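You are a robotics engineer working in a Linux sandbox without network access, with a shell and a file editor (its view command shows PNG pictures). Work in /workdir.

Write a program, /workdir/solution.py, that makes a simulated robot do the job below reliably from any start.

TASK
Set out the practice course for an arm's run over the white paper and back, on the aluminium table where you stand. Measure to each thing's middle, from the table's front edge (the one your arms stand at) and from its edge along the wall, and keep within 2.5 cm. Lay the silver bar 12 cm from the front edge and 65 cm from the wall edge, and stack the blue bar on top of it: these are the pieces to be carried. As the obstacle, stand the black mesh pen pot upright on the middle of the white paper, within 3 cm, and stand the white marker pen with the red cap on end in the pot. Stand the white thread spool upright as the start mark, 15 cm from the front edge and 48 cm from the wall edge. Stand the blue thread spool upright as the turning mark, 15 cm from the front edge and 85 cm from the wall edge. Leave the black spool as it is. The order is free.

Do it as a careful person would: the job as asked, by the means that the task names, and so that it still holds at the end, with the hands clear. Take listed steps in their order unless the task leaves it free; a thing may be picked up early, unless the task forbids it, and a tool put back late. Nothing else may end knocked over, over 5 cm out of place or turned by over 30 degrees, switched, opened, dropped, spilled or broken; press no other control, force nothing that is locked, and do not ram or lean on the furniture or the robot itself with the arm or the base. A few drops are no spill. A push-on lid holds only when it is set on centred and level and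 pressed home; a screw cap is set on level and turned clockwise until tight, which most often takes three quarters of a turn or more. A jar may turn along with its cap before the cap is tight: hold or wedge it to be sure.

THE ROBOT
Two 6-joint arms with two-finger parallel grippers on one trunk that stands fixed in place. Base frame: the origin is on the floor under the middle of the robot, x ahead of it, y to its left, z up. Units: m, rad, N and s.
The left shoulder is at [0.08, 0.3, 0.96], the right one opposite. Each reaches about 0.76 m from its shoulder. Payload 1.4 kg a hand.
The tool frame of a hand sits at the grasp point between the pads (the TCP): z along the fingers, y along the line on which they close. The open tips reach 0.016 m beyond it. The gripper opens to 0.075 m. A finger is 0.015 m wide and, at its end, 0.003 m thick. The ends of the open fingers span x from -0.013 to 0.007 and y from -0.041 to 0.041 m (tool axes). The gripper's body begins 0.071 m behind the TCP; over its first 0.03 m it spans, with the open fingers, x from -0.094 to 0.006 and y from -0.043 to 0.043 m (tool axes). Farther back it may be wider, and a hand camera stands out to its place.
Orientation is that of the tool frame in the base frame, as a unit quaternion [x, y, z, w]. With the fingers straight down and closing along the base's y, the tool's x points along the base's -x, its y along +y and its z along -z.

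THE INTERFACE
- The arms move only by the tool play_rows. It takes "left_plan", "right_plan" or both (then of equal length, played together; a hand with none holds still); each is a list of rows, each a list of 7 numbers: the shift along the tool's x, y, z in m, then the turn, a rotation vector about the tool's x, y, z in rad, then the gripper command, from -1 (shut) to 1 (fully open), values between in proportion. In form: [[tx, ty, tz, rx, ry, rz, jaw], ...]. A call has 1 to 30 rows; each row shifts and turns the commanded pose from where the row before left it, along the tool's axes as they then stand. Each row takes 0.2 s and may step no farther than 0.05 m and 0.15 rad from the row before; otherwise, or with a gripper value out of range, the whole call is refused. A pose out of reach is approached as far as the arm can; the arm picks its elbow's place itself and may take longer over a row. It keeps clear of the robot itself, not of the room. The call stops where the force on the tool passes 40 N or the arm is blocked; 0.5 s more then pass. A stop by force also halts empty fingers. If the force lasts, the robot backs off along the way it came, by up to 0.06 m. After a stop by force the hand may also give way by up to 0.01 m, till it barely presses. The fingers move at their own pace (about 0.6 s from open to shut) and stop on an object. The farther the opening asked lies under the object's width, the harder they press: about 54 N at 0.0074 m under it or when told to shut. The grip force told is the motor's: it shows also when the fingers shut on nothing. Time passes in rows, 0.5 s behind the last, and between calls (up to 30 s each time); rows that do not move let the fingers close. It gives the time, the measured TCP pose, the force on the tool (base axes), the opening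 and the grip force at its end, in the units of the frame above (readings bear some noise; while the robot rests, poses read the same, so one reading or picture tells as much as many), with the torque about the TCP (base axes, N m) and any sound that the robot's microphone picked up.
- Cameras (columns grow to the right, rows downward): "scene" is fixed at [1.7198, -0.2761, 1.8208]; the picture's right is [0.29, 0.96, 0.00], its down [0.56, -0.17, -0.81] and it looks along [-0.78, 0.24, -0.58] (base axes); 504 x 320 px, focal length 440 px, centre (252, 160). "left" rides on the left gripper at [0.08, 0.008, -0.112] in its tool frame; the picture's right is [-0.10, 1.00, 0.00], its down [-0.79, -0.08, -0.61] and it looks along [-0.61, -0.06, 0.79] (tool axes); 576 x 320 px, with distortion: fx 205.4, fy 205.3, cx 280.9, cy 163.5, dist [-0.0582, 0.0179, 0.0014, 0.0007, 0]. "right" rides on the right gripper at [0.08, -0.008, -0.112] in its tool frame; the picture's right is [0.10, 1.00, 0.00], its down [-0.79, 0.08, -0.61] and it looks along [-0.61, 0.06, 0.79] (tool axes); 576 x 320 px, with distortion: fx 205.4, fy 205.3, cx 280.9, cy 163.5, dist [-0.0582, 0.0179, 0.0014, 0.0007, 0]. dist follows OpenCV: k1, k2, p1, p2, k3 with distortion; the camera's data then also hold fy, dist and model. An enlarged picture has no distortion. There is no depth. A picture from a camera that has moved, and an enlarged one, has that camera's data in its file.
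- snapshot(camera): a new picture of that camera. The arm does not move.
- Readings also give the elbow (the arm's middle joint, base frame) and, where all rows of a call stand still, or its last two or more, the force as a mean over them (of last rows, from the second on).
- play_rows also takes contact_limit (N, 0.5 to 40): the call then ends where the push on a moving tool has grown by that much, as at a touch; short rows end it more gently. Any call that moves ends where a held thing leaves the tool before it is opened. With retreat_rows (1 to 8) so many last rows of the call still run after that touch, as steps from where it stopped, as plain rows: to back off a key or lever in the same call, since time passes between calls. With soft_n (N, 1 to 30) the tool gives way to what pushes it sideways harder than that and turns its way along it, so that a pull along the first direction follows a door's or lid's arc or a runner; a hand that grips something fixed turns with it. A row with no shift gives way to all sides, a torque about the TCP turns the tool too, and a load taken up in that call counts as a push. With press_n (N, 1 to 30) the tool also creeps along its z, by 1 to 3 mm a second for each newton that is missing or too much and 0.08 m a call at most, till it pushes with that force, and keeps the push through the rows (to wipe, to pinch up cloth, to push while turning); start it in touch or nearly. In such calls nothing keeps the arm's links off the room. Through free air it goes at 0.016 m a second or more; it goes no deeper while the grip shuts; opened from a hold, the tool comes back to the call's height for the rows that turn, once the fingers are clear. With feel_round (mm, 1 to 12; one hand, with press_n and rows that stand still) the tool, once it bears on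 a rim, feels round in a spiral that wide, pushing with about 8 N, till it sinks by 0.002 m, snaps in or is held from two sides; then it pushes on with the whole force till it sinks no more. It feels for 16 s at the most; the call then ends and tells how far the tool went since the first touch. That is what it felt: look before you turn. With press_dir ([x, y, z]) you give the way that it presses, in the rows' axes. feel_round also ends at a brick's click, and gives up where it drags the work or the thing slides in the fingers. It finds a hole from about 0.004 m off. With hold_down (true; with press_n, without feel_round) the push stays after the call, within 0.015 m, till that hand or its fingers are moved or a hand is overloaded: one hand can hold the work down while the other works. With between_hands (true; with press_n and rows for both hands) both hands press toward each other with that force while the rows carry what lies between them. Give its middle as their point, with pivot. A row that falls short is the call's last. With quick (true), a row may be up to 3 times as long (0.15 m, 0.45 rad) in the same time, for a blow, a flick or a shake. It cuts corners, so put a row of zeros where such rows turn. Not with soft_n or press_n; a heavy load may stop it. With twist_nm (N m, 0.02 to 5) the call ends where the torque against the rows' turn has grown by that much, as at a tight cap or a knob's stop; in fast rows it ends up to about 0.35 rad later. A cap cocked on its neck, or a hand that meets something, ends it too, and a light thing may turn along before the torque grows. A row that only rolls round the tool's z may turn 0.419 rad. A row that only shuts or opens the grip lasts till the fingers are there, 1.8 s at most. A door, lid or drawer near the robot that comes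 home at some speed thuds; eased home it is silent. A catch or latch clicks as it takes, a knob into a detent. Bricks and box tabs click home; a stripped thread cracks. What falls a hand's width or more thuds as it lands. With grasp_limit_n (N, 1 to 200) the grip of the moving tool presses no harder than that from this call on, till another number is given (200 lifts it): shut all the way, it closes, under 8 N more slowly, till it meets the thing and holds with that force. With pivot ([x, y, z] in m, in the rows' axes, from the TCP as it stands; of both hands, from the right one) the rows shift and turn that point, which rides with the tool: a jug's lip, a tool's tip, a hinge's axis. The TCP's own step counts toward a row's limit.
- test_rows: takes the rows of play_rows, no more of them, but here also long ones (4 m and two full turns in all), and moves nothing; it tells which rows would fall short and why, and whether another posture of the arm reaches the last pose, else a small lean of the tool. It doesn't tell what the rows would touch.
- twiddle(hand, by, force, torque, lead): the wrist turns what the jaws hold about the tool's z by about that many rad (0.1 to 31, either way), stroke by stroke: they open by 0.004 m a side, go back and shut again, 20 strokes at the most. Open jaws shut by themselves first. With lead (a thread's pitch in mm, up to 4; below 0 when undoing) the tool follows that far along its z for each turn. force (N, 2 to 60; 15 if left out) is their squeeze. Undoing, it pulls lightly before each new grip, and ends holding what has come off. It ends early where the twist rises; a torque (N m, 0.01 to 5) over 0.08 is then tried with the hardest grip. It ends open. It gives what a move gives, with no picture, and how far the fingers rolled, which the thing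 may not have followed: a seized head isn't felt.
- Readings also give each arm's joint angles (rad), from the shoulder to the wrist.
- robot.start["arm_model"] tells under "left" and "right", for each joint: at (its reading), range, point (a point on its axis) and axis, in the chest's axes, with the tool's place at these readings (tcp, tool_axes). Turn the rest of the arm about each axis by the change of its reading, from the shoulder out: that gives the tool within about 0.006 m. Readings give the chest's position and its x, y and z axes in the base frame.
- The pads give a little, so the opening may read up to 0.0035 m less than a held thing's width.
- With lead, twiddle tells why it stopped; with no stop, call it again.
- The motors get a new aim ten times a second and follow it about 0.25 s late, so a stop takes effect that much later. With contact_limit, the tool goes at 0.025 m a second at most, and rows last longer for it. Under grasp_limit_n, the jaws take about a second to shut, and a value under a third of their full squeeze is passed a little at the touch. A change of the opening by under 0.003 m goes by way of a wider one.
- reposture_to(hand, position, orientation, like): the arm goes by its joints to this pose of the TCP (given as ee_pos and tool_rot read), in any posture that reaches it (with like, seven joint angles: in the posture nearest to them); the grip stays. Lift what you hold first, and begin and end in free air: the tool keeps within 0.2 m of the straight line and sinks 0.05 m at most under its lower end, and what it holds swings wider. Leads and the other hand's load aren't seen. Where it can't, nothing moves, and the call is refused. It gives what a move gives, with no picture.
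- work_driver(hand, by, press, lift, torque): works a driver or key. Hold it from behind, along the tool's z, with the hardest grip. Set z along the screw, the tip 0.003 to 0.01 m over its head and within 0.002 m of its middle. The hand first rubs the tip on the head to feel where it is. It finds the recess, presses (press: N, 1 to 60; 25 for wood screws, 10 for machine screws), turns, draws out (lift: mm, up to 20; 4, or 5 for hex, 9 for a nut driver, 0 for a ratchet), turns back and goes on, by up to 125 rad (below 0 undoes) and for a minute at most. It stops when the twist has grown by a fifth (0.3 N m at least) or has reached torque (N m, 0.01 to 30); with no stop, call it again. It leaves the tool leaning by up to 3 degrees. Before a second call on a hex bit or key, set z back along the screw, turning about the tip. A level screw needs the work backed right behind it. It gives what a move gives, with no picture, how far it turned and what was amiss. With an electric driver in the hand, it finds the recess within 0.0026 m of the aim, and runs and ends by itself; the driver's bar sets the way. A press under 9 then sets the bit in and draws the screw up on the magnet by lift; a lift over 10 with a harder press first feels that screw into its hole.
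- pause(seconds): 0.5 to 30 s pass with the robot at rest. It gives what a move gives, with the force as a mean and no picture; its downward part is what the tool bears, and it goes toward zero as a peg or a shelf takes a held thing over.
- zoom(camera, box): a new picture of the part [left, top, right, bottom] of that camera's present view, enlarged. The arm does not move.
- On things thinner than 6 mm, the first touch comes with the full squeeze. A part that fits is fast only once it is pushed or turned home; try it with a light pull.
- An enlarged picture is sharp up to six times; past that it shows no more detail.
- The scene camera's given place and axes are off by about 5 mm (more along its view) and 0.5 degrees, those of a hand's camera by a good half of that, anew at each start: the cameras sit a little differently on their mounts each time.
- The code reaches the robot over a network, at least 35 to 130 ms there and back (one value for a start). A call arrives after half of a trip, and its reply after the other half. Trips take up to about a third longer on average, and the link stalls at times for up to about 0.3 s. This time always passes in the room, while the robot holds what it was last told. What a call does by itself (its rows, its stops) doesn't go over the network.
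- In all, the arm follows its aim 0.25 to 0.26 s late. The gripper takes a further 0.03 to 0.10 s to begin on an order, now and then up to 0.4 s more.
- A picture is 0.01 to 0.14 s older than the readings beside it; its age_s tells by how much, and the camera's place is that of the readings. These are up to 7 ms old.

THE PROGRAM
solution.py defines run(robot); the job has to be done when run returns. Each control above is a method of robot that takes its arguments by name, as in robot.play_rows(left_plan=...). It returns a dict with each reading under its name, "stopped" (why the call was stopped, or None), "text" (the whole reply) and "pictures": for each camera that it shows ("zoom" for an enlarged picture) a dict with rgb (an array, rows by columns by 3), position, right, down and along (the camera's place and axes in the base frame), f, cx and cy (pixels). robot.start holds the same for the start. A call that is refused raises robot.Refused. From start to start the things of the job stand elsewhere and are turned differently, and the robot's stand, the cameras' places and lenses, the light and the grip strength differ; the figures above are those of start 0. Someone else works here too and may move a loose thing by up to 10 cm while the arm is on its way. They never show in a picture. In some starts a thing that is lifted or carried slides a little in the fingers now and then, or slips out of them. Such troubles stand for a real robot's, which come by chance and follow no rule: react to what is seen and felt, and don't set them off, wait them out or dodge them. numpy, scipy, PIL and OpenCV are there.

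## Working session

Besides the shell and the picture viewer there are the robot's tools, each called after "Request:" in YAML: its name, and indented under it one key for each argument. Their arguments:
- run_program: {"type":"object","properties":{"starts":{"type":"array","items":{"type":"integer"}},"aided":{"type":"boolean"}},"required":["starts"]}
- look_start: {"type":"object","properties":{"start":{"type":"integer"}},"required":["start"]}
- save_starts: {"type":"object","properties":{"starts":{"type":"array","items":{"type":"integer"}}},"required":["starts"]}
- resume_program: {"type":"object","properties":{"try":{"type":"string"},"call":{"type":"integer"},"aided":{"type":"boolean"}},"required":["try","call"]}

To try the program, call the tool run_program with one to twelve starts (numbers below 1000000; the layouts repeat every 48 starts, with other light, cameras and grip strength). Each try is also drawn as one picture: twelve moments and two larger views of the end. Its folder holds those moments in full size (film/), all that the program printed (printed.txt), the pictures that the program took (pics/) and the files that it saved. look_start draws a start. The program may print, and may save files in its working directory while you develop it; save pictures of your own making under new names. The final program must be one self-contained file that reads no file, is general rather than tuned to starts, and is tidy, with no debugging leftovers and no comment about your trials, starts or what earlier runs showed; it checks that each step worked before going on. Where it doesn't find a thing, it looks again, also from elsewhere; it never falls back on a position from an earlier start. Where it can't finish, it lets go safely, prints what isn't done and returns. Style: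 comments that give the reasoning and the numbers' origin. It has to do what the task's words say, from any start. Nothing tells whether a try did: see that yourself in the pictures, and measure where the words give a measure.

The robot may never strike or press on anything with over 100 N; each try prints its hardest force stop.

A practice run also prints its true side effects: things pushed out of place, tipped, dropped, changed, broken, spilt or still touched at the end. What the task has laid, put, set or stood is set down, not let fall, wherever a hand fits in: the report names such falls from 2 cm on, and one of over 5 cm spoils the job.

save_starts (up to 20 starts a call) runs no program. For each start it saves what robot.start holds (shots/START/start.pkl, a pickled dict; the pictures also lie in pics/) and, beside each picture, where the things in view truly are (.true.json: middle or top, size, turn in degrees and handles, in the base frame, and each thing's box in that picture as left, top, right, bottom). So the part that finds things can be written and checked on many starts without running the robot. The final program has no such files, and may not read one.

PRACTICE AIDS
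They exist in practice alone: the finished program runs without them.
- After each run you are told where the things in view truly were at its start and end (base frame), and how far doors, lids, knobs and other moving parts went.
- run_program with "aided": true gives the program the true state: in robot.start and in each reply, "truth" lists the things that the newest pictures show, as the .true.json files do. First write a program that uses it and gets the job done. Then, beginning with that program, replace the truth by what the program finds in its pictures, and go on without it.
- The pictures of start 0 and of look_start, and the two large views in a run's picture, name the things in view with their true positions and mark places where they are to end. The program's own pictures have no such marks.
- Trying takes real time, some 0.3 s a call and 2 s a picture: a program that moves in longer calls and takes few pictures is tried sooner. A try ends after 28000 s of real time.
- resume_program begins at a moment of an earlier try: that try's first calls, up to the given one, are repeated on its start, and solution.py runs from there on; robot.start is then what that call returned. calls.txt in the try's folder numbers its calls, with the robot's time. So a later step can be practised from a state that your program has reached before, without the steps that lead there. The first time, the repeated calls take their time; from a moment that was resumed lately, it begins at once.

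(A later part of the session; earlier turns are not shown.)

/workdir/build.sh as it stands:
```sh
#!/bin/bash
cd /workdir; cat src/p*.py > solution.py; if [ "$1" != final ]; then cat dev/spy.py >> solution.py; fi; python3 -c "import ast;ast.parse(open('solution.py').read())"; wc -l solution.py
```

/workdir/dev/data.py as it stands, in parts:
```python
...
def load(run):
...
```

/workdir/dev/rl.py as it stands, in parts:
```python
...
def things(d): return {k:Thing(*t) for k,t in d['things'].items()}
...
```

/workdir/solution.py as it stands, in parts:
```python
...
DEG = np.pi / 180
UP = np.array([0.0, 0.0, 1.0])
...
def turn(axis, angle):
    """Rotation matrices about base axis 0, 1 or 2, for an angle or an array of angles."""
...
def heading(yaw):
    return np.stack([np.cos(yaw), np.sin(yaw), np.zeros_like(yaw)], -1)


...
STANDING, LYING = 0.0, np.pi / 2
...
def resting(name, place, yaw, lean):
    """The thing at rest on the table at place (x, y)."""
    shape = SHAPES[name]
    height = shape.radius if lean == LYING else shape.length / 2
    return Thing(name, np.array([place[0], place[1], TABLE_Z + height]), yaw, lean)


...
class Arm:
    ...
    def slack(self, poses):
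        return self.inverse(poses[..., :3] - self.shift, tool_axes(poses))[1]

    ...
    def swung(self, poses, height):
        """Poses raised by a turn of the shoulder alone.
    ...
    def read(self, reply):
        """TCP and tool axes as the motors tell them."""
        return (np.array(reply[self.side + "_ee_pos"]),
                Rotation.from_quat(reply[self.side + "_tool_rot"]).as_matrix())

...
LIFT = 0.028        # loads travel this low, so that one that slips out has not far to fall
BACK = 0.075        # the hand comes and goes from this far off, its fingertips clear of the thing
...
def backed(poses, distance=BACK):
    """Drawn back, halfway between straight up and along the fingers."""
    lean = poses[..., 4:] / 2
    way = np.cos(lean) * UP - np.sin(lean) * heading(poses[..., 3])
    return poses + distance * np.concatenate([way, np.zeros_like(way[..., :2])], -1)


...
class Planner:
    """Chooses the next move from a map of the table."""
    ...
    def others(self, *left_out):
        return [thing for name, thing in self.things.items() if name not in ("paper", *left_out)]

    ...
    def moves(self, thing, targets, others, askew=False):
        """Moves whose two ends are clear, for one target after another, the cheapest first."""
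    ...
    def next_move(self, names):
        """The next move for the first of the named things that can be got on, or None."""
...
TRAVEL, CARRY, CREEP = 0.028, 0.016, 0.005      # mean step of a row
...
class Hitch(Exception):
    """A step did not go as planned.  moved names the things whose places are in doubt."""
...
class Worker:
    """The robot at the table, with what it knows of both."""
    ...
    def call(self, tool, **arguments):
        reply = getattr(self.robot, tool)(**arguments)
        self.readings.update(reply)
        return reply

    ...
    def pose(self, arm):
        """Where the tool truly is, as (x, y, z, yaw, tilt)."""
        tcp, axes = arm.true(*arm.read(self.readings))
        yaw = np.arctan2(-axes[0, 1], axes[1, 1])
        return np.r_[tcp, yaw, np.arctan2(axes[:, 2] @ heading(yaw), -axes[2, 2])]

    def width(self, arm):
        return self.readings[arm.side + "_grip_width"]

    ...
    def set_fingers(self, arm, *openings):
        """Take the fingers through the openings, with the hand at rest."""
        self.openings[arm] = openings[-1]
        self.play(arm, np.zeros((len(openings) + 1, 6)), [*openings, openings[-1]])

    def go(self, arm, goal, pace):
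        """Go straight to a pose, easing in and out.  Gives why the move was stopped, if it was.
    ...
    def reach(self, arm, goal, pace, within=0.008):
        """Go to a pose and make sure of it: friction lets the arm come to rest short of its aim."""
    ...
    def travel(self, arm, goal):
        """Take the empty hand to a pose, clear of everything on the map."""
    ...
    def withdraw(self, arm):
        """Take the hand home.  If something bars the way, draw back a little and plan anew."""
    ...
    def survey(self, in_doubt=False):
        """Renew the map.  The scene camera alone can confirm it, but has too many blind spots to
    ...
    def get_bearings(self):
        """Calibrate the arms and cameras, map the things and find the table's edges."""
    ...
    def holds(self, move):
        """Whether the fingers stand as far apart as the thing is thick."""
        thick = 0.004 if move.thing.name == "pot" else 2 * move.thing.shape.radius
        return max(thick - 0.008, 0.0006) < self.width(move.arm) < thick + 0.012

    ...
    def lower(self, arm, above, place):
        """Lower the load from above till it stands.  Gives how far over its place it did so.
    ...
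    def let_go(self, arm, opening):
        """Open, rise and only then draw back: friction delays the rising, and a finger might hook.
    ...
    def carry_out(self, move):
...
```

```bash
cd /workdir; for b in 019 020 021 022; do echo == $b; cat runs/${b}_*/dbg.txt | grep -E "CYC" | awk '{t=($1=="#EVENT")?$3:$3; ev=($1=="#EVENT"); n[t]++; e[t]+=ev} END{for(k in n) print k,n[k],e[k]}' | head; cat runs/${b}_*/dbg.txt | grep -E "EVENT" | cut -c1-200; done; cat runs/02*/dbg.txt | grep "RAMP lim" | head -16; sed -n 44,90p dev/exp_pot4.py | cut -c1-220
```

```text
== 019
bare-drop 108 0
== 020
paper-stay 75 2
paper-drop 61 17
#EVENT CYC paper-drop 4 l t50 w7.5 side1 height 5 tilt 0 d [30. -7. -5.] tilt 0 
#EVENT CYC paper-drop 8 l t55 w6.1 side-1 height 10 tilt 1 d [  1. -15. -10.] tilt 0 
#EVENT CYC paper-drop 10 l t50 w6.9 side1 height 15 tilt 2 d [42.  7. -7.] tilt 15 
#EVENT CYC paper-drop 13 l t55 w6.6 side1 height 14 tilt 3 d [47. 17. -3.] tilt 23 
#EVENT CYC paper-stay 7 l t50 w6.8 side1 height 1 tilt 2 d [  9.  48. -10.] tilt 90 
#EVENT CYC paper-drop 5 l t45 w5.7 side-1 height 5 tilt 0 d [ -0. -30.   7.] tilt 25 
#EVENT CYC paper-drop 8 l t40 w6.2 side1 height 14 tilt 1 d [ -7. -12. -14.] tilt 0 
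#EVENT CYC paper-drop 11 l t40 w6.0 side1 height 14 tilt 2 d [13. 24. -4.] tilt 19 
#EVENT CYC paper-drop 13 l t35 w5.4 side-1 height 8 tilt 2 d [ -8. -16.   1.] tilt 60 
#EVENT CYC paper-drop 0 l t40 w6.8 side1 height 13 tilt 1 d [ -6.  12. -13.] tilt 0 
#EVENT CYC paper-drop 8 l t40 w5.8 side-1 height 13 tilt 1 d [ 10. -10. -13.] tilt 0 
#EVENT CYC paper-drop 9 l t40 w6.4 side-1 height 9 tilt 0 d [ -3. -17.  -3.] tilt 9 
#EVENT CYC paper-drop 10 l t40 w5.4 side-1 height 9 tilt 2 d [ 13. -22.  -6.] tilt 72 
#EVENT CYC paper-drop 5 l t45 w6.4 side1 height 15 tilt 1 d [ 14. -13. -15.] tilt 0 
#EVENT CYC paper-drop 14 l t45 w6.4 side-1 height 12 tilt 1 d [  1. -13. -12.] tilt 0 
#EVENT CYC paper-drop 15 l t40 w7.0 side-1 height 18 tilt 1 d [ 44.   5. -12.] tilt 10 
#EVENT CYC paper-drop 16 l t50 w6.9 side1 height 11 tilt 3 d [ 16.  -5. -11.] tilt 0 
#EVENT CYC paper-drop 21 l t55 w6.1 side-1 height 5 tilt 1 d [18. 12. -5.] tilt 0 
#EVENT CYC paper-stay 10 l t50 w7.3 side1 height 1 tilt 2 d [ 5. 38. -5.] tilt 83 
== 021
ramp 10 0
== 022
cage 121 8
#EVENT CYC cage 2 l t55 w7.7 side-1 height 5 tilt 8 d [21.  9.  1.] tilt 11 lean 4 L1 low -0 back 0 13s,5,9,4,0 caged [21.  5.  2.]/13 hand [ 0. -0.  0.] 0
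#EVENT CYC cage 7 l t50 w7.5 side1 height 8 tilt 15 d [-15.  -3.  -8.] tilt 0 lean 8 L2 low 2 [  3.  -1. -15.] 3.0s ,[ 6. -1. -8.] 3.0s  caged [-15.  -3.  -8.]/0 hand [-1.  0. -6.] -0
#EVENT CYC cage 2 l t40 w6.1 side1 height 5 tilt 8 d [-13.  -3.  -5.] tilt 0 lean 4 L1 low -4 back 0 3,9,4,6,7,0 caged [-13.  -3.  -5.]/0 hand [-3.  0. -1.] 0
#EVENT CYC cage 6 l t35 w5.5 side-1 height 6 tilt 10 d [-14.   2.  -6.] tilt 0 lean 8 L1 low -1 back -1 6,5,3,11,2,-0 caged [-14.   2.  -6.]/0 hand [-5. -1. -2.] -1
#EVENT CYC cage 7 l t50 w7.3 side1 height 8 tilt 14 d [-15.  -5.  -8.] tilt 0 lean 8 L2 low 2 [  0.   1. -20.] 3.0s ,[ 6.  0. -4.] 2.9s  caged [-15.  -5.  -8.]/0 hand [-1.  1. -7.] -1
#EVENT CYC cage 14 l t40 w5.9 side1 height 6 tilt 10 d [-12.  -2.  -6.] tilt 0 lean 8 L1 low -1 back 1 9,5,6,4,7,-0 caged [-12.  -2.  -6.]/0 hand [-3.  0. -2.] -0
#EVENT CYC cage 15 l t50 w7.0 side-1 height 8 tilt 13 d [-12.  -1.  -8.] tilt 0 lean 8 L2 low 4 [  2.  -2. -16.] 3.0s ,[ 5. -1. -6.] 3.1s  caged [-12.  -1.  -8.]/0 hand [ 1. -0.  0.] -2
#EVENT CYC cage 6 l t50 w6.6 side-1 height 9 tilt 15 d [-14.  -0.  -9.] tilt 0 lean 8 L1 low 6 back 0 9,2,9,5,-0 caged [-14.  -0.  -9.]/0 hand [1. 0. 3.] -0
#   RAMP lim 12 w7.1 g14.5 pot h17 tilt 3
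#   RAMP lim 5 w7.4 g7.2 pot h10 tilt 3
#   RAMP lim 2 w7.4 g6.1 pot h24 tilt 4
#   RAMP lim 1 w7.4 g5.8 pot h17 tilt 4
#   RAMP lim 12 w7.3 g13.6 pot h6 tilt 0
#   RAMP lim 5 w7.1 g6.9 pot h6 tilt 1
#   RAMP lim 2 w7.1 g6.0 pot h6 tilt 1
#   RAMP lim 1 w7.1 g6.0 pot h6 tilt 1
    self.call('play_rows',**{arm.side+'_plan':[[0,0,0,0,0,0,float(2*o/OPENING-1)] for o in ops]})
def _lower1(self, arm, place):
    start = height = self.pose(arm)[2]
    step, owed, halts = 0.01, 0.0, 0; log=[]
    for _ in range(28):
        before = height
        stopped = self.go(arm, np.r_[place[:2], before - step, place[3:]], CREEP, contact_limit=TOUCH)
        height = self.pose(arm)[2]
        followed = (before - height) / step; log.append(f"{10*followed:.0f}"+'s'*bool(stopped))
        owed = 0.0 if stopped else owed * (followed < 0.15) + step * (1 - followed)
        halts = halts + 1 if followed < 0.15 else 0
        enough = 5 if start - height < 0.004 else 3 if height > place[2] + 0.007 else 1
        if halts >= enough or height < place[2] - 0.012:
            break
    self.go(arm, raised(self.pose(arm), max(owed-.005, 0)), CREEP)
    return f"L1 low {1000*(height - place[2]):.0f} back {1000*(self.pose(arm)[2]-height):.0f} "+','.join(log)
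def _lower2(self, arm, place):
    log=[]
    for _ in range(2):
        before=self.pose(arm); t=self.readings['time']
        down=-UP@arm.true(*arm.read(self.readings))[1]
        st=self.play(arm,np.zeros((12,6)),press_n=2,press_dir=[float(x) for x in down])
        log.append(f"{(1000*(self.pose(arm)-before)[:3]@turn(2,place[3])).round()} {self.readings['time']-t:.1f}s {(st or '')[:40]}")
        if _==0: print('#',self.readings['text'][:400].replace('\n',' '))
        if self.pose(arm)[2]<place[2]+.004: break
    return f"L2 low {1000*(self.pose(arm)[2] - place[2]):.0f} "+','.join(log)
def _setdown(self,arm,grasp,k):
    lean=(0,0,4,4,0,0,8,8)[k%8]*DEG
    self.reach(arm,raised(grasp,.028),CARRY,within=.007)
    place=grasp+np.r_[0,0,.04*np.sin(lean)-.09*(1-np.cos(lean)),0,lean]-np.r_[.09*np.sin(lean)*heading(grasp[3]),0,0]
    self.reach(arm,raised(place,.028),CARRY,within=.003)
    return f"lean {lean/DEG:.0f} "+(_lower1,_lower2)[k%2](self,arm,place)
def _work(self):
    GRIPS.clear(); self.get_bearings(); self.planner=Planner(self.arms,self.table,self.things)
    _job(self,['silver bar','pot'])
    _cycles(self,'cage',16,_setdown)
_lg=Worker.let_go
def _let_go(self,arm,op):
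    if self.openings[arm]==0 and self.width(arm)<.012: _cage(self,arm)
    _lg(self,arm,op)
Worker.let_go=_let_go
Worker.work=_work; _W['m']=None
_peek=lambda *a:None
```

```bash
cd /workdir; cat dev/rl.py; python3 - <<'EOF'
import pickle,glob
L=pickle.load(open('runs/027_start246/log.pkl','rb'))
for x in L[-30:]:
    if x[1]=='snapshot':
        for t in x[3]['truth']:
            if t['name'] in('sheet of paper','pen pot'): print(x[0],t)
EOF
```

```text
"""load logged views of a run"""
import pickle,glob,sys,numpy as np,cv2
for f in sorted(glob.glob('/workdir/src/p*.py')): exec(open(f).read())
np.set_printoptions(precision=3,suppress=True,linewidth=200)
TN={'raw aluminium bar':'silver bar','finished anodised bar':'blue bar','pen pot':'pot','marker pen':'marker','sheet of paper':'paper','thread spool':'black spool'}
def tname(t):
    if t['name']=='part-used thread spool': return 'white spool' if sorted(t['size'])[0]>0.05 else 'blue spool'
    return TN.get(t['name'])
def views(run):
    L=pickle.load(open(f'/workdir/runs/{run}/log.pkl','rb')); out=[]; tr={}
    for x in L:
        if x[1] in('zoom','snapshot'):
            for t in x[3].get('truth',[]):
                if tname(t): tr[tname(t)]=t
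                elif 'table top' in t['name']: tr['table']=t
        if x[1]=='view': out.append((x[0],x[2],x[3],dict(tr)))
    return out
def mkview(run,name,d):
    rgb=cv2.imread(f'/workdir/runs/{run}/{name}.jpg')[...,::-1]
    v=View(dict(rgb=rgb,right=d['axes'][:,0],down=d['axes'][:,1],along=d['axes'][:,2],position=d['place'],f=d['focal'][0],fy=d['focal'][1],cx=d['middle'][0],cy=d['middle'][1],dist=d['distortion']))
    v.given=d['given']; v.blind=np.unpackbits(d['blind'])[:rgb.shape[0]*rgb.shape[1]].reshape(rgb.shape[:2]).copy()
    return v
def things(d): return {k:Thing(*t) for k,t in d['things'].items()}
def draw(v,ths,table=None,scale=1,crop=None,blind=True):
    im=v.rgb[...,::-1].clip(0,255).astype(np.uint8).copy()
    if blind: im[v.blind>0]=(im[v.blind>0]*0.7+[40,0,40]).astype(np.uint8)
    im=cv2.resize(im,None,fx=scale,fy=scale,interpolation=cv2.INTER_CUBIC)
    dot=lambda p,c:[cv2.circle(im,tuple(np.round((q+.5)*scale-.5).astype(int).tolist()),0 if scale<2 else 1,c,-1) for q in p if abs(q).max()<5000]
    for t in ths:
        for cue,c,n in t.parts():
            if v.in_front(c): dot(v.traced(c,n)[1],(0,255,0))
    if table:
        for pts in (table.point(0,np.arange(0,1.2,.02)),table.point(np.arange(0,.5,.02),0)):
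            dot(v.pixels(pts[(pts-v.place)@v.axes[:,2]>.03]),(0,0,255))
    if crop is not None:
        c,r=crop; p=((v.pixels(c)+.5)*scale).astype(int); im=im[max(0,p[1]-r):p[1]+r,max(0,p[0]-r):p[0]+r]
    return im
```

```bash
cd /workdir; python3 - <<'EOF'
import pickle,glob,json
L=pickle.load(open('runs/027_start246/log.pkl','rb'))
S=[x for x in L if x[1]=='snapshot'][-7:]
for x in S:
    for t in x[3]['truth']:
        if t['name'] in('sheet of paper','pen pot'): print(x[0],t)
EOF
ls runs/027_start246 runs/027_start246/pics | tail -50 | tr '\n' ' '
```

```text
17 {'name': 'pen pot', 'centre': [0.681, -0.122, 0.899], 'size': [0.08, 0.08, 0.098], 'yaw': -6.0, 'tilt': 0, 'foot_top_z': [0.85, 0.948]}
17 {'name': 'sheet of paper', 'centre': [0.668, 0.102, 0.85], 'corners': [[0.775, -0.038, 0.85], [0.777, 0.241, 0.85], [0.561, 0.242, 0.85], [0.559, -0.037, 0.85]], 'top_z': 0.85}
19 {'name': 'pen pot', 'centre': [0.681, -0.122, 0.899], 'size': [0.08, 0.08, 0.098], 'yaw': -6.0, 'tilt': 0, 'foot_top_z': [0.85, 0.948]}
19 {'name': 'sheet of paper', 'centre': [0.668, 0.102, 0.85], 'corners': [[0.775, -0.038, 0.85], [0.777, 0.241, 0.85], [0.561, 0.242, 0.85], [0.559, -0.037, 0.85]], 'top_z': 0.85}
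21 {'name': 'pen pot', 'centre': [0.681, -0.122, 0.899], 'size': [0.08, 0.08, 0.098], 'yaw': -6.0, 'tilt': 0, 'foot_top_z': [0.85, 0.948]}
21 {'name': 'sheet of paper', 'centre': [0.668, 0.102, 0.85], 'corners': [[0.775, -0.038, 0.85], [0.777, 0.241, 0.85], [0.561, 0.242, 0.85], [0.559, -0.037, 0.85]], 'top_z': 0.85}
23 {'name': 'pen pot', 'centre': [0.681, -0.122, 0.899], 'size': [0.08, 0.08, 0.098], 'yaw': -6.0, 'tilt': 0, 'foot_top_z': [0.85, 0.948]}
23 {'name': 'sheet of paper', 'centre': [0.668, 0.102, 0.85], 'corners': [[0.775, -0.038, 0.85], [0.777, 0.241, 0.85], [0.561, 0.242, 0.85], [0.559, -0.037, 0.85]], 'top_z': 0.85}
25 {'name': 'pen pot', 'centre': [0.681, -0.122, 0.899], 'size': [0.08, 0.08, 0.098], 'yaw': -6.0, 'tilt': 0, 'foot_top_z': [0.85, 0.948]}
25 {'name': 'sheet of paper', 'centre': [0.668, 0.102, 0.85], 'corners': [[0.775, -0.038, 0.85], [0.777, 0.241, 0.85], [0.561, 0.242, 0.85], [0.559, -0.037, 0.85]], 'top_z': 0.85}
39 {'name': 'pen pot', 'centre': [0.681, -0.122, 0.899], 'size': [0.08, 0.08, 0.098], 'yaw': -6.0, 'tilt': 0, 'foot_top_z': [0.85, 0.948]}
39 {'name': 'sheet of paper', 'centre': [0.668, 0.102, 0.85], 'corners': [[0.775, -0.038, 0.85], [0.777, 0.241, 0.85], [0.561, 0.242, 0.85], [0.559, -0.037, 0.85]], 'top_z': 0.85}
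93 {'name': 'pen pot', 'centre': [0.681, -0.122, 0.899], 'size': [0.08, 0.08, 0.098], 'yaw': -6.0, 'tilt': 0, 'foot_top_z': [0.85, 0.948]}
93 {'name': 'sheet of paper', 'centre': [0.666, 0.102, 0.85], 'corners': [[0.776, -0.036, 0.85], [0.771, 0.244, 0.85], [0.555, 0.24, 0.85], [0.56, -0.039, 0.85]], 'top_z': 0.85}
155_zoom.json 155_zoom.png 156_zoom.json 156_zoom.png 157_zoom.json 157_zoom.png 158_zoom.json 158_zoom.png 159_zoom.json 159_zoom.png 160_zoom.json 160_zoom.png 161_zoom.json 161_zoom.png 162_zoom.json 162_zoom.png 163_scene.json 163_scene.png 186_right.json 186_right.png 188_right.json 188_right.png 190_right.json 190_right.png 193_right.json 193_right.png 196_right.json 196_right.png 217_right.json 217_right.png 219_right.json 219_right.png 221_right.json 221_right.png 225_right.json 225_right.png 227_right.json 227_right.png 243_scene.json 243_scene.png 262_right.json 262_right.png 264_right.json 264_right.png 266_right.json 266_right.png 270_right.json 270_right.png 273_right.json 273_right.png 
```

```bash
cd /workdir; cat runs/027_start246/pics/262_right.json | head -c 600; echo; ls runs/027_start256/pics | tail -12 | tr '\n' ' '; python3 - <<'EOF'
import cv2,numpy as np,glob
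a=[cv2.imread(f'runs/027_start246/pics/{n}_right.png') for n in (262,264)]
f=sorted(glob.glob('runs/027_start256/pics/*_right.png'))[-5:]
b=[cv2.imread(x) for x in f[:2]]
cv2.imwrite('view/kick.png',np.vstack([np.hstack(a),np.hstack(b)]))
EOF
```

```text
{"position": [0.5528, -0.0249, 0.9127], "right": [-0.5778, 0.8111, -0.0904], "down": [-0.3251, -0.1272, 0.9371], "along": [0.7486, 0.5709, 0.3371], "f": 205.4, "cx": 280.9, "cy": 163.5, "fy": 205.3, "dist": [-0.0582, 0.0179, 0.0014, 0.0007, 0], "model": "radial", "age_s": 0.02}
379_right.json 379_right.png 398_right.json 398_right.png 401_right.json 401_right.png 403_right.json 403_right.png 407_right.json 407_right.png 409_right.json 409_right.png 
```

View /workdir/view/kick.png

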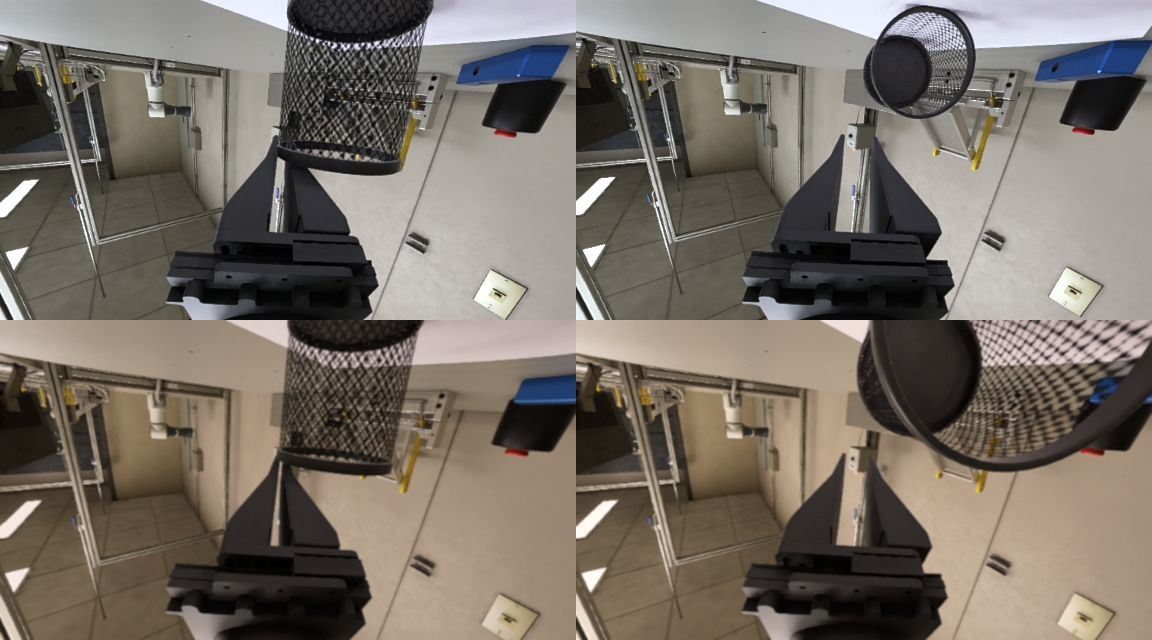

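```bash
cd /workdir; cat > dev/exp_pot7.py <<'EOF'

# ======== experiment: settle the pot flat under a weak grip
def _st(w,arm=None):
    T={t['name']:t for t in w.robot.snapshot(camera=arm.side if arm else 'scene')['truth']}
    if arm and not {'pen pot','sheet of paper'}<=set(T): return _st(w)
    p=T.get('pen pot',{}); q=T['sheet of paper']
    return np.array(p.get('centre',[0,0,0])),p.get('tilt',90),np.array(q['centre']),p.get('foot_top_z',[0,0])
def _job(self,names):
    for _ in range(6):
        move=self.planner.next_move(names)
        if not move: break
        try: self.carry_out(move)
        except Hitch as h: print('#hitch',h)
        self.withdraw(move.arm); self.survey()
def _limit(self,arm,n): self.call('play_rows',**{arm.side+'_plan':[[0,0,0,0,0,0,-1]]*2},grasp_limit_n=n)
def _settle(self,arm,v):
    _limit(self,arm,2); h=self.pose(arm); a=heading(h[3])
    step=lambda ahead,down:self.go(arm,self.pose(arm)+np.r_[ahead*a-down*UP,0,0],CREEP)
    if v=='A': step(.01,.005)
    if v=='B': step(0,.008)
    if v=='C': step(.012,.008); step(-.004,0)
    if v=='D': step(.016,.002)
VARS='ABCD'; N=12
def _cycles(self,n):
    P=self.planner; s=_st(self); bias=(self.things['pot'].centre-s[0])*[1,1,0]; left,right=self.arms; move=None
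    if s[1]>20 or np.linalg.norm(bias)>.015: print('#skip'); return
    f=lambda v:'(%d,%d)'%tuple((1000*v@R)[:2].round())
    for k in range(n):
        pot=self.things['pot']=resting('pot',s[0]+bias,0.,STANDING); others=P.others('pot'); P.failed=[]; v=VARS[k%len(VARS)]
        try:
            if move is None:
                for arms in ([right],[left]):
                    P.arms=arms; move=next(P.moves(pot,[pot],others),None)
                    if move: break
                if not move: print('#out of reach'); return
                arm=move.arm; R=turn(2,move.grasp[3]); self.openings[arm]=.034; c=np.r_[pot.centre,0,0]; og,op=move.grasp-c,move.place-c
                op[3]=og[3]; op[:3]=og[:3]+np.r_[0,0,.0026]-.0063*heading(og[3]); op[4]=og[4]+4*DEG
                self.travel(arm,backed(move.grasp)); self.reach(arm,backed(move.grasp,.4*BACK),CARRY,within=.004)
            c=np.r_[pot.centre,0,0]; u=np.r_[0,0,(0,.002,.005)[k%3],0,0]; grasp=c+og+u; place=c+(og if v in'BE' else op)+u
            d=np.r_[(s[2]-s[0])*[1,1,0],0,0]
            if np.linalg.norm(d)>.015 and arm.slack(place+d)>.03: place=place+d
            self.reach(arm,grasp,CREEP,within=.004); self.openings[arm]=0.; _limit(self,arm,200)
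            self.reach(arm,arm.swung(grasp,LIFT),CARRY,within=.007); above=arm.swung(place,LIFT); self.reach(arm,above,CREEP,within=.003)
            if not self.holds(move): raise Hitch('lost')
            low=self.lower(arm,above,place)
        except Hitch as h:
            print('#hitch',h); self.let_go(arm,.034); self.withdraw(arm); s=_st(self); move=None
            if s[1]>20: print('toppled otherwise'); return
            continue
        S=[_st(self,arm)]; h0=self.pose(arm); w0=self.width(arm)
        _settle(self,arm,v); S.append(_st(self,arm)); h1=self.pose(arm); w1=self.width(arm); g=self.readings[arm.side+'_grasp_force']
        steps=self.width(arm)+0.0035*np.array([1,1,1,1,2,2,3,3,4,4]); self.set_fingers(arm,*steps); self.set_fingers(arm,.034); S.append(_st(self,arm)); s=S[-1]
        ev=np.linalg.norm((s[0]-S[1][0])[:2])>.010+.001*S[1][1] or s[1]>5
        print(f"#CYC {k} {v} {arm.side[0]}{np.degrees(grasp[4]):.0f} w{1000*w0:.1f}/{1000*w1:.1f} g{g:.0f} z{1000*(S[0][0][2]+.049-h0[2]):.0f} t{S[0][1]} hand{f((h1-h0)[:3])}{1000*(h1-h0)[2]:.0f} "+' '.join(f"{n}{f(b[0]-a[0])}t{b[1]}top{1000*b[3][1]-948:.0f}p{f(b[2]-a[2])}" for n,a,b in zip(('settle','open'),S,S[1:]))+f" sink{1000*(self.pose(arm)-h1)[2]:.0f}"+(' KICK' if ev else ''))
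        if ev:
            self.let_go(arm,.034); self.withdraw(arm); move=None; s=_st(self)
            if s[1]>20: print('toppled'); return
    if move: self.let_go(arm,.034); self.withdraw(arm)
def _work(self):
    self.get_bearings(); self.planner=Planner(self.arms,self.table,self.things)
    _job(self,['silver bar','pot'])
    _cycles(self,N)
Worker.work=_work; _W['m']=None
_peek=lambda *a:None
EOF
./build.sh; cat dev/exp_pot7.py >> solution.py; python3 -c "import ast;ast.parse(open('solution.py').read())"
```

```text
1858 solution.py
```

Request:
run_program:
  starts: [292,293,296,295]
  aided: true

```text
start 292: the program ran to its end; ended at 473 s after 354 calls; force stops 0; side effects: pen pot tipped; paper was pushed out of place; pen pot was let fall 4 cm into its place; picture: runs/028_start292/film.png
truly, at the start (base frame, m): raw aluminium bar middle [0.679, 0.007, 0.863], turned -87.0 degrees; aluminium table top top [0.822, 0.046, 0.85], turned -90.0 degrees; finished anodised bar middle [0.558, 0.302, 0.862], turned 63.0 degrees; pen pot middle [0.724, -0.278, 0.899], turned 180.0 degrees; sheet of paper middle [0.668, 0.002, 0.85]; marker pen middle [0.396, 0.226, 0.859], turned -64.0 degrees; part-used thread spool middle [0.409, -0.186, 0.895], turned -156.0 degrees; part-used thread spool middle [0.476, -0.367, 0.895], turned -55.0 degrees; thread spool middle [0.597, 0.395, 0.895], turned -90.0 degrees
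truly, at the end (base frame, m): raw aluminium bar middle [0.427, -0.006, 0.862], turned -90.0 degrees; aluminium table top top [0.822, 0.046, 0.85], turned -90.0 degrees; finished anodised bar middle [0.558, 0.302, 0.862], turned 63.0 degrees; pen pot middle [0.684, 0.061, 0.89], turned -114.0 degrees; sheet of paper middle [0.623, 0.069, 0.85]; marker pen middle [0.396, 0.226, 0.859], turned -64.0 degrees; part-used thread spool middle [0.409, -0.186, 0.895], turned -156.0 degrees; part-used thread spool middle [0.476, -0.367, 0.895], turned -55.0 degrees; computer plug middle [0.38, -0.65, 0.838], turned -90.0 degrees
truly, parts that move: main switch turns from 0 (shut) to 90 (open) degrees: 90 at the start, 90 to 90 on the way, 90 at the end; feeder ram slides from 0 (shut) to 124 (open) mm: 0 at the start, 0 to 0 on the way, 0 at the end
toppled
Not in place: blue bar, white spool, pot, blue spool, marker

start 293: the program ran to its end; ended at 551 s after 391 calls; force stops 2, the hardest at 40 N; side effects: paper was pushed out of place; picture: runs/028_start293/film.png
truly, at the start (base frame, m): raw aluminium bar middle [0.676, 0.01, 0.863], turned -87.0 degrees; aluminium table top top [0.822, 0.046, 0.85], turned -90.0 degrees; finished anodised bar middle [0.575, 0.304, 0.862], turned 111.0 degrees; pen pot middle [0.643, -0.212, 0.899], turned -178.0 degrees; sheet of paper middle [0.668, 0.002, 0.85]; marker pen middle [0.427, 0.14, 0.859], turned 58.0 degrees; part-used thread spool middle [0.423, -0.143, 0.895], turned -49.0 degrees; part-used thread spool middle [0.442, -0.267, 0.895], turned -46.0 degrees; thread spool middle [0.597, 0.395, 0.895], turned -90.0 degrees; main switch middle [0.22, 0.48, 0.748], turned to 90.0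 degrees (shut 0.0, open 90.0); power lead middle [0.586, -0.651, 0.836]
truly, at the end (base frame, m): raw aluminium bar middle [0.433, -0.008, 0.862], turned -90.0 degrees; aluminium table top top [0.822, 0.046, 0.85], turned -90.0 degrees; finished anodised bar middle [0.575, 0.304, 0.862], turned 111.0 degrees; pen pot middle [0.613, 0.098, 0.899], turned -166.0 degrees; sheet of paper middle [0.595, 0.086, 0.85]; marker pen middle [0.427, 0.14, 0.859], turned 58.0 degrees; part-used thread spool middle [0.423, -0.143, 0.895], turned -49.0 degrees; part-used thread spool middle [0.442, -0.267, 0.895], turned -46.0 degrees; main switch middle [0.22, 0.48, 0.748], turned to 90.0 degrees (shut 0.0, open 90.0); computer plug middle [0.38, -0.65, 0.838], turned -90.0 degrees
truly, parts that move: main switch turns from 0 (shut) to 90 (open) degrees: 90 at the start, 90 to 90 on the way, 90 at the end
Not in place: blue bar, white spool, pot, blue spool, marker

start 296: the program ran to its end; ended at 716 s after 507 calls; force stops 0; side effects: paper was pushed out of place; picture: runs/028_start296/film.png
truly, at the start (base frame, m): raw aluminium bar middle [0.666, 0.099, 0.863], turned -87.0 degrees; aluminium table top top [0.822, 0.146, 0.85], turned -90.0 degrees; finished anodised bar middle [0.607, 0.369, 0.862], turned -19.0 degrees; pen pot middle [0.597, -0.18, 0.899], turned 0.0 degrees; sheet of paper middle [0.668, 0.102, 0.85]; marker pen middle [0.435, 0.181, 0.859], turned 158.0 degrees; part-used thread spool middle [0.396, -0.024, 0.895], turned -109.0 degrees; part-used thread spool middle [0.444, -0.297, 0.895], turned 43.0 degrees; computer plug middle [0.38, -0.55, 0.838], turned -90.0 degrees; thread spool middle [0.597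, 0.495, 0.895], turned -90.0 degrees; power lead middle [0.586, -0.551, 0.836]; keyboard lead middle [0.624, -0.603, 0.82]
truly, at the end (base frame, m): raw aluminium bar middle [0.434, 0.088, 0.862], turned -89.0 degrees; aluminium table top top [0.822, 0.146, 0.85], turned -90.0 degrees; finished anodised bar middle [0.607, 0.369, 0.862], turned -19.0 degrees; pen pot middle [0.632, 0.114, 0.899], turned 86.0 degrees; sheet of paper middle [0.608, 0.108, 0.85]; marker pen middle [0.435, 0.181, 0.859], turned 158.0 degrees; part-used thread spool middle [0.396, -0.024, 0.895], turned -109.0 degrees; part-used thread spool middle [0.444, -0.297, 0.895], turned 43.0 degrees; computer plug middle [0.38, -0.55, 0.838], turned -90.0 degrees
truly, parts that move: main switch turns from 0 (shut) to 90 (open) degrees: 90 at the start, 90 to 90 on the way, 90 at the end
Not in place: blue bar, white spool, pot, blue spool, marker

start 295: the program ran to its end; ended at 230 s after 180 calls; force stops 0; side effects: pen pot tipped; computer was pushed out of place; network lead was pushed out of place; computer is still touched; pen pot was dropped, not set down; pen pot was let fall 5 cm into its place; picture: runs/028_start295/film.png
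truly, at the start (base frame, m): raw aluminium bar middle [0.676, 0.11, 0.863], turned -87.0 degrees; aluminium table top top [0.822, 0.146, 0.85], turned -90.0 degrees; finished anodised bar middle [0.628, 0.282, 0.862], turned 67.0 degrees; pen pot middle [0.566, -0.111, 0.899], turned 92.0 degrees; sheet of paper middle [0.668, 0.102, 0.85]; marker pen middle [0.496, 0.325, 0.859], turned 147.0 degrees; part-used thread spool middle [0.417, -0.093, 0.895], turned 95.0 degrees; part-used thread spool middle [0.473, -0.322, 0.895], turned 168.0 degrees; computer plug middle [0.38, -0.55, 0.838], turned -90.0 degrees; thread spool middle [0.597, 0.495, 0.895], turned -90.0 degrees; power lead middle [0.586, -0.551, 0.836]; keyboard lead middle [0.624, -0.603, 0.82]
truly, at the end (base frame, m): raw aluminium bar middle [0.429, 0.094, 0.862], turned -91.0 degrees; aluminium table top top [0.822, 0.146, 0.85], turned -90.0 degrees; finished anodised bar middle [0.628, 0.282, 0.862], turned 67.0 degrees; pen pot middle [0.767, 0.168, 0.89], turned 124.0 degrees; sheet of paper middle [0.67, 0.09, 0.85]; marker pen middle [0.496, 0.325, 0.859], turned 147.0 degrees; part-used thread spool middle [0.417, -0.093, 0.895], turned 95.0 degrees; part-used thread spool middle [0.473, -0.322, 0.895], turned 168.0 degrees; computer plug middle [0.38, -0.55, 0.838], turned -90.0 degrees; power lead middle [0.577, -0.583, 0.835]; keyboard lead middle [0.618, -0.641, 0.818]; desk computer middle [0.685, -0.567, 1.075], turned -57.0 degrees; escape key middle [0.683, -0.717, 0.819], slid to -0.0 (shut 0.0, open 0.003); tilde key middle [0.682, -0.745, 0.819], slid to -0.0 (shut 0.0, open 0.003); tab key middle [0.687, -0.764, 0.819], slid to -0.0 (shut 0.0, open 0.003); one key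 middle [0.701, -0.745, 0.819], slid to -0.0 (shut 0.0, open 0.003)
truly, parts that move: main switch turns from 0 (shut) to 90 (open) degrees: 90 at the start, 90 to 90 on the way, 90 at the end; feeder ram slides from 0 (shut) to 124 (open) mm: 0 at the start, 0 to 0 on the way, 0 at the end; escape key slides from 0 (shut) to 3 (open) mm: -0 at the start, -0 to -0 on the way, -0 at the end; space key slides from 0 (shut) to 3 (open) mm: -0 at the start, -0 to -0 on the way, -0 at the end; tilde key slides from 0 (shut) to 3 (open) mm: -0 at the start, -0 to -0 on the way, -0 at the end; tab key slides from 0 (shut) to 3 (open) mm: -0 at the start, -0 to -0 on the way, -0 at the end; one key slides from 0 (shut) to 3 (open) mm: -0 at the start, -0 to -0 on the way, -0 at the end
Stopped: row 1 steps farther than a row can; nothing moved
Not in place: blue bar, white spool, blue spool, marker
```

```bash
cd /workdir; for r in runs/028_*; do echo == $r; grep -E "#hitch|#skip|#out|toppled|Trace" $r/dbg.txt | cut -c1-200; done; cat runs/028_*/dbg.txt | grep "#CYC" | cut -d' ' -f3- | sort -s -k1,1
```

```text
== runs/028_start292
toppled
== runs/028_start293
#hitch the right arm was stopped: stopped in row 6 (right hand): the force on the tool passed its limit at 40 N (the readings are from after the stop); the commanded pose is now the measured one
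#hitch the right arm stays 0.013 m off its aim
#hitch the right arm was stopped: stopped in row 6 (right hand): the force on the tool passed its limit at 40 N (the readings are from after the stop); the commanded pose is now the measured one
== runs/028_start295
#hitch the right arm stays 0.020 m off its aim
== runs/028_start296
#hitch the right arm was stopped: stopped in row 7 (right hand): the arm was blocked; the commanded pose is now the measured one
#hitch the left arm was stopped: stopped in row 7 (left hand): the held thing left the tool; the commanded pose is now the measured one
A r60 w5.5/6.4 g6 z0 t5 hand(12,-1)1 settle(13,-1)t6top8p(3,0) open(1,1)t0top0p(-2,3) sink1
A r60 w3.9/4.4 g5 z-3 t5 hand(9,-1)-0 settle(7,1)t2top3p(1,2) open(1,0)t0top0p(0,0) sink0
A r60 w5.7/6.7 g5 z2 t5 hand(10,-1)0 settle(10,0)t6top9p(3,1) open(-2,3)t0top0p(-3,3) sink-1
A r55 w4.5/5.3 g6 z-1 t5 hand(9,1)-0 settle(10,0)t6top8p(3,1) open(7,2)t0top0p(-14,23) sink1
A r55 w5.9/6.3 g6 z2 t5 hand(9,0)0 settle(10,1)t6top8p(2,1) open(-2,1)t0top0p(-4,2) sink1
A r55 w4.4/5.0 g6 z-0 t5 hand(11,1)1 settle(12,2)t6top9p(0,0) open(8,-2)t0top0p(0,-2) sink1
A r70 w5.6/6.4 g7 z-3 t6 hand(11,0)-0 settle(11,2)t7top9p(7,-1) open(1,-2)t0top0p(-1,-2) sink1
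A r70 w2.1/3.1 g6 z-7 t3 hand(11,1)0 settle(12,1)t4top6p(4,-1) open(3,0)t0top0p(0,1) sink0
A r72 w4.6/5.4 g6 z-1 t7 hand(11,1)0 settle(11,1)t8top12p(5,-4) open(58,23)t0top0p(6,-1) sink4 KICK
A r65 w7.2/8.1 g7 z2 t5 hand(10,0)0 settle(11,1)t6top8p(6,0) open(1,-2)t0top0p(-18,20) sink1
B r60 w5.7/6.8 g6 z1 t1 hand(4,-1)0 settle(6,1)t2top3p(0,4) open(1,0)t0top0p(0,1) sink0
B r60 w1.8/2.7 g5 z-11 t0 hand(3,1)0 settle(3,0)t0top1p(9,2) open(1,-1)t0top0p(-4,1) sink0
B r60 w4.9/6.1 g6 z-2 t2 hand(1,0)0 settle(2,0)t3top4p(-1,-1) open(27,-32)t90top-13p(1,0) sink-10 KICK
B r70 w5.6/6.7 g7 z-0 t3 hand(3,0)1 settle(4,0)t3top5p(-3,-3) open(0,-2)t0top0p(-2,-2) sink-2
B l65 w1.4/2.5 g6 z-11 t0 hand(3,-1)-0 settle(3,0)t1top2p(-6,-7) open(1,0)t0top0p(-2,1) sink-0
B r65 w5.4/6.2 g6 z-2 t2 hand(2,-1)-1 settle(3,2)t0top1p(2,6) open(0,0)t0top0p(-1,0) sink-2
C r60 w3.8/4.4 g5 z-5 t5 hand(13,-1)-0 settle(9,-1)t1top1p(-9,-3) open(-4,2)t0top0p(-3,4) sink-6
C r60 w5.0/5.7 g6 z-1 t5 hand(12,-1)1 settle(16,0)t7top11p(6,-1) open(2,2)t0top0p(-3,2) sink-5
C r55 w4.1/5.1 g6 z-1 t5 hand(13,0)0 settle(14,0)t6top8p(6,0) open(-12,2)t0top0p(-5,5) sink-10
C r55 w5.8/6.7 g6 z3 t4 hand(16,2)1 settle(18,2)t6top9p(-2,3) open(3,-3)t0top0p(-2,1) sink-5
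C r55 w5.5/6.5 g6 z1 t5 hand(13,-1)0 settle(14,-1)t6top9p(4,-2) open(-1,3)t0top0p(-4,2) sink-6
C r70 w4.2/5.1 g6 z-5 t7 hand(14,1)1 settle(15,1)t8top12p(5,1) open(5,0)t0top0p(-4,-1) sink-2
C l65 w6.1/7.1 g7 z2 t6 hand(13,-2)1 settle(14,-2)t7top11p(2,-1) open(-3,0)t0top0p(-4,-3) sink-2
C r65 w1.8/3.0 g6 z-7 t6 hand(13,2)-0 settle(13,3)t6top8p(-3,-1) open(-10,-2)t0top0p(-3,5) sink-9
D r60 w5.0/6.2 g6 z-1 t6 hand(14,-1)0 settle(14,0)t6top8p(7,1) open(3,0)t0top0p(-1,2) sink0
D r60 w4.0/4.8 g5 z-1 t6 hand(15,-1)0 settle(15,0)t6top10p(2,1) open(-7,1)t0top0p(-3,4) sink-0
D r55 w6.1/6.8 g6 z3 t4 hand(17,1)1 settle(17,1)t5top8p(4,8) open(2,0)t0top0p(-1,0) sink3
D r55 w7.7/8.4 g6 z9 t8 hand(13,1)0 settle(14,2)t9top13p(0,0) open(3,0)t0top0p(0,-1) sink2
D r55 w4.7/5.6 g6 z-2 t5 hand(14,-1)1 settle(15,0)t5top8p(5,4) open(4,1)t0top0p(1,2) sink4
D r65 w3.8/4.8 g6 z-5 t5 hand(16,2)1 settle(16,5)t5top8p(4,9) open(5,1)t0top0p(0,0) sink4
```

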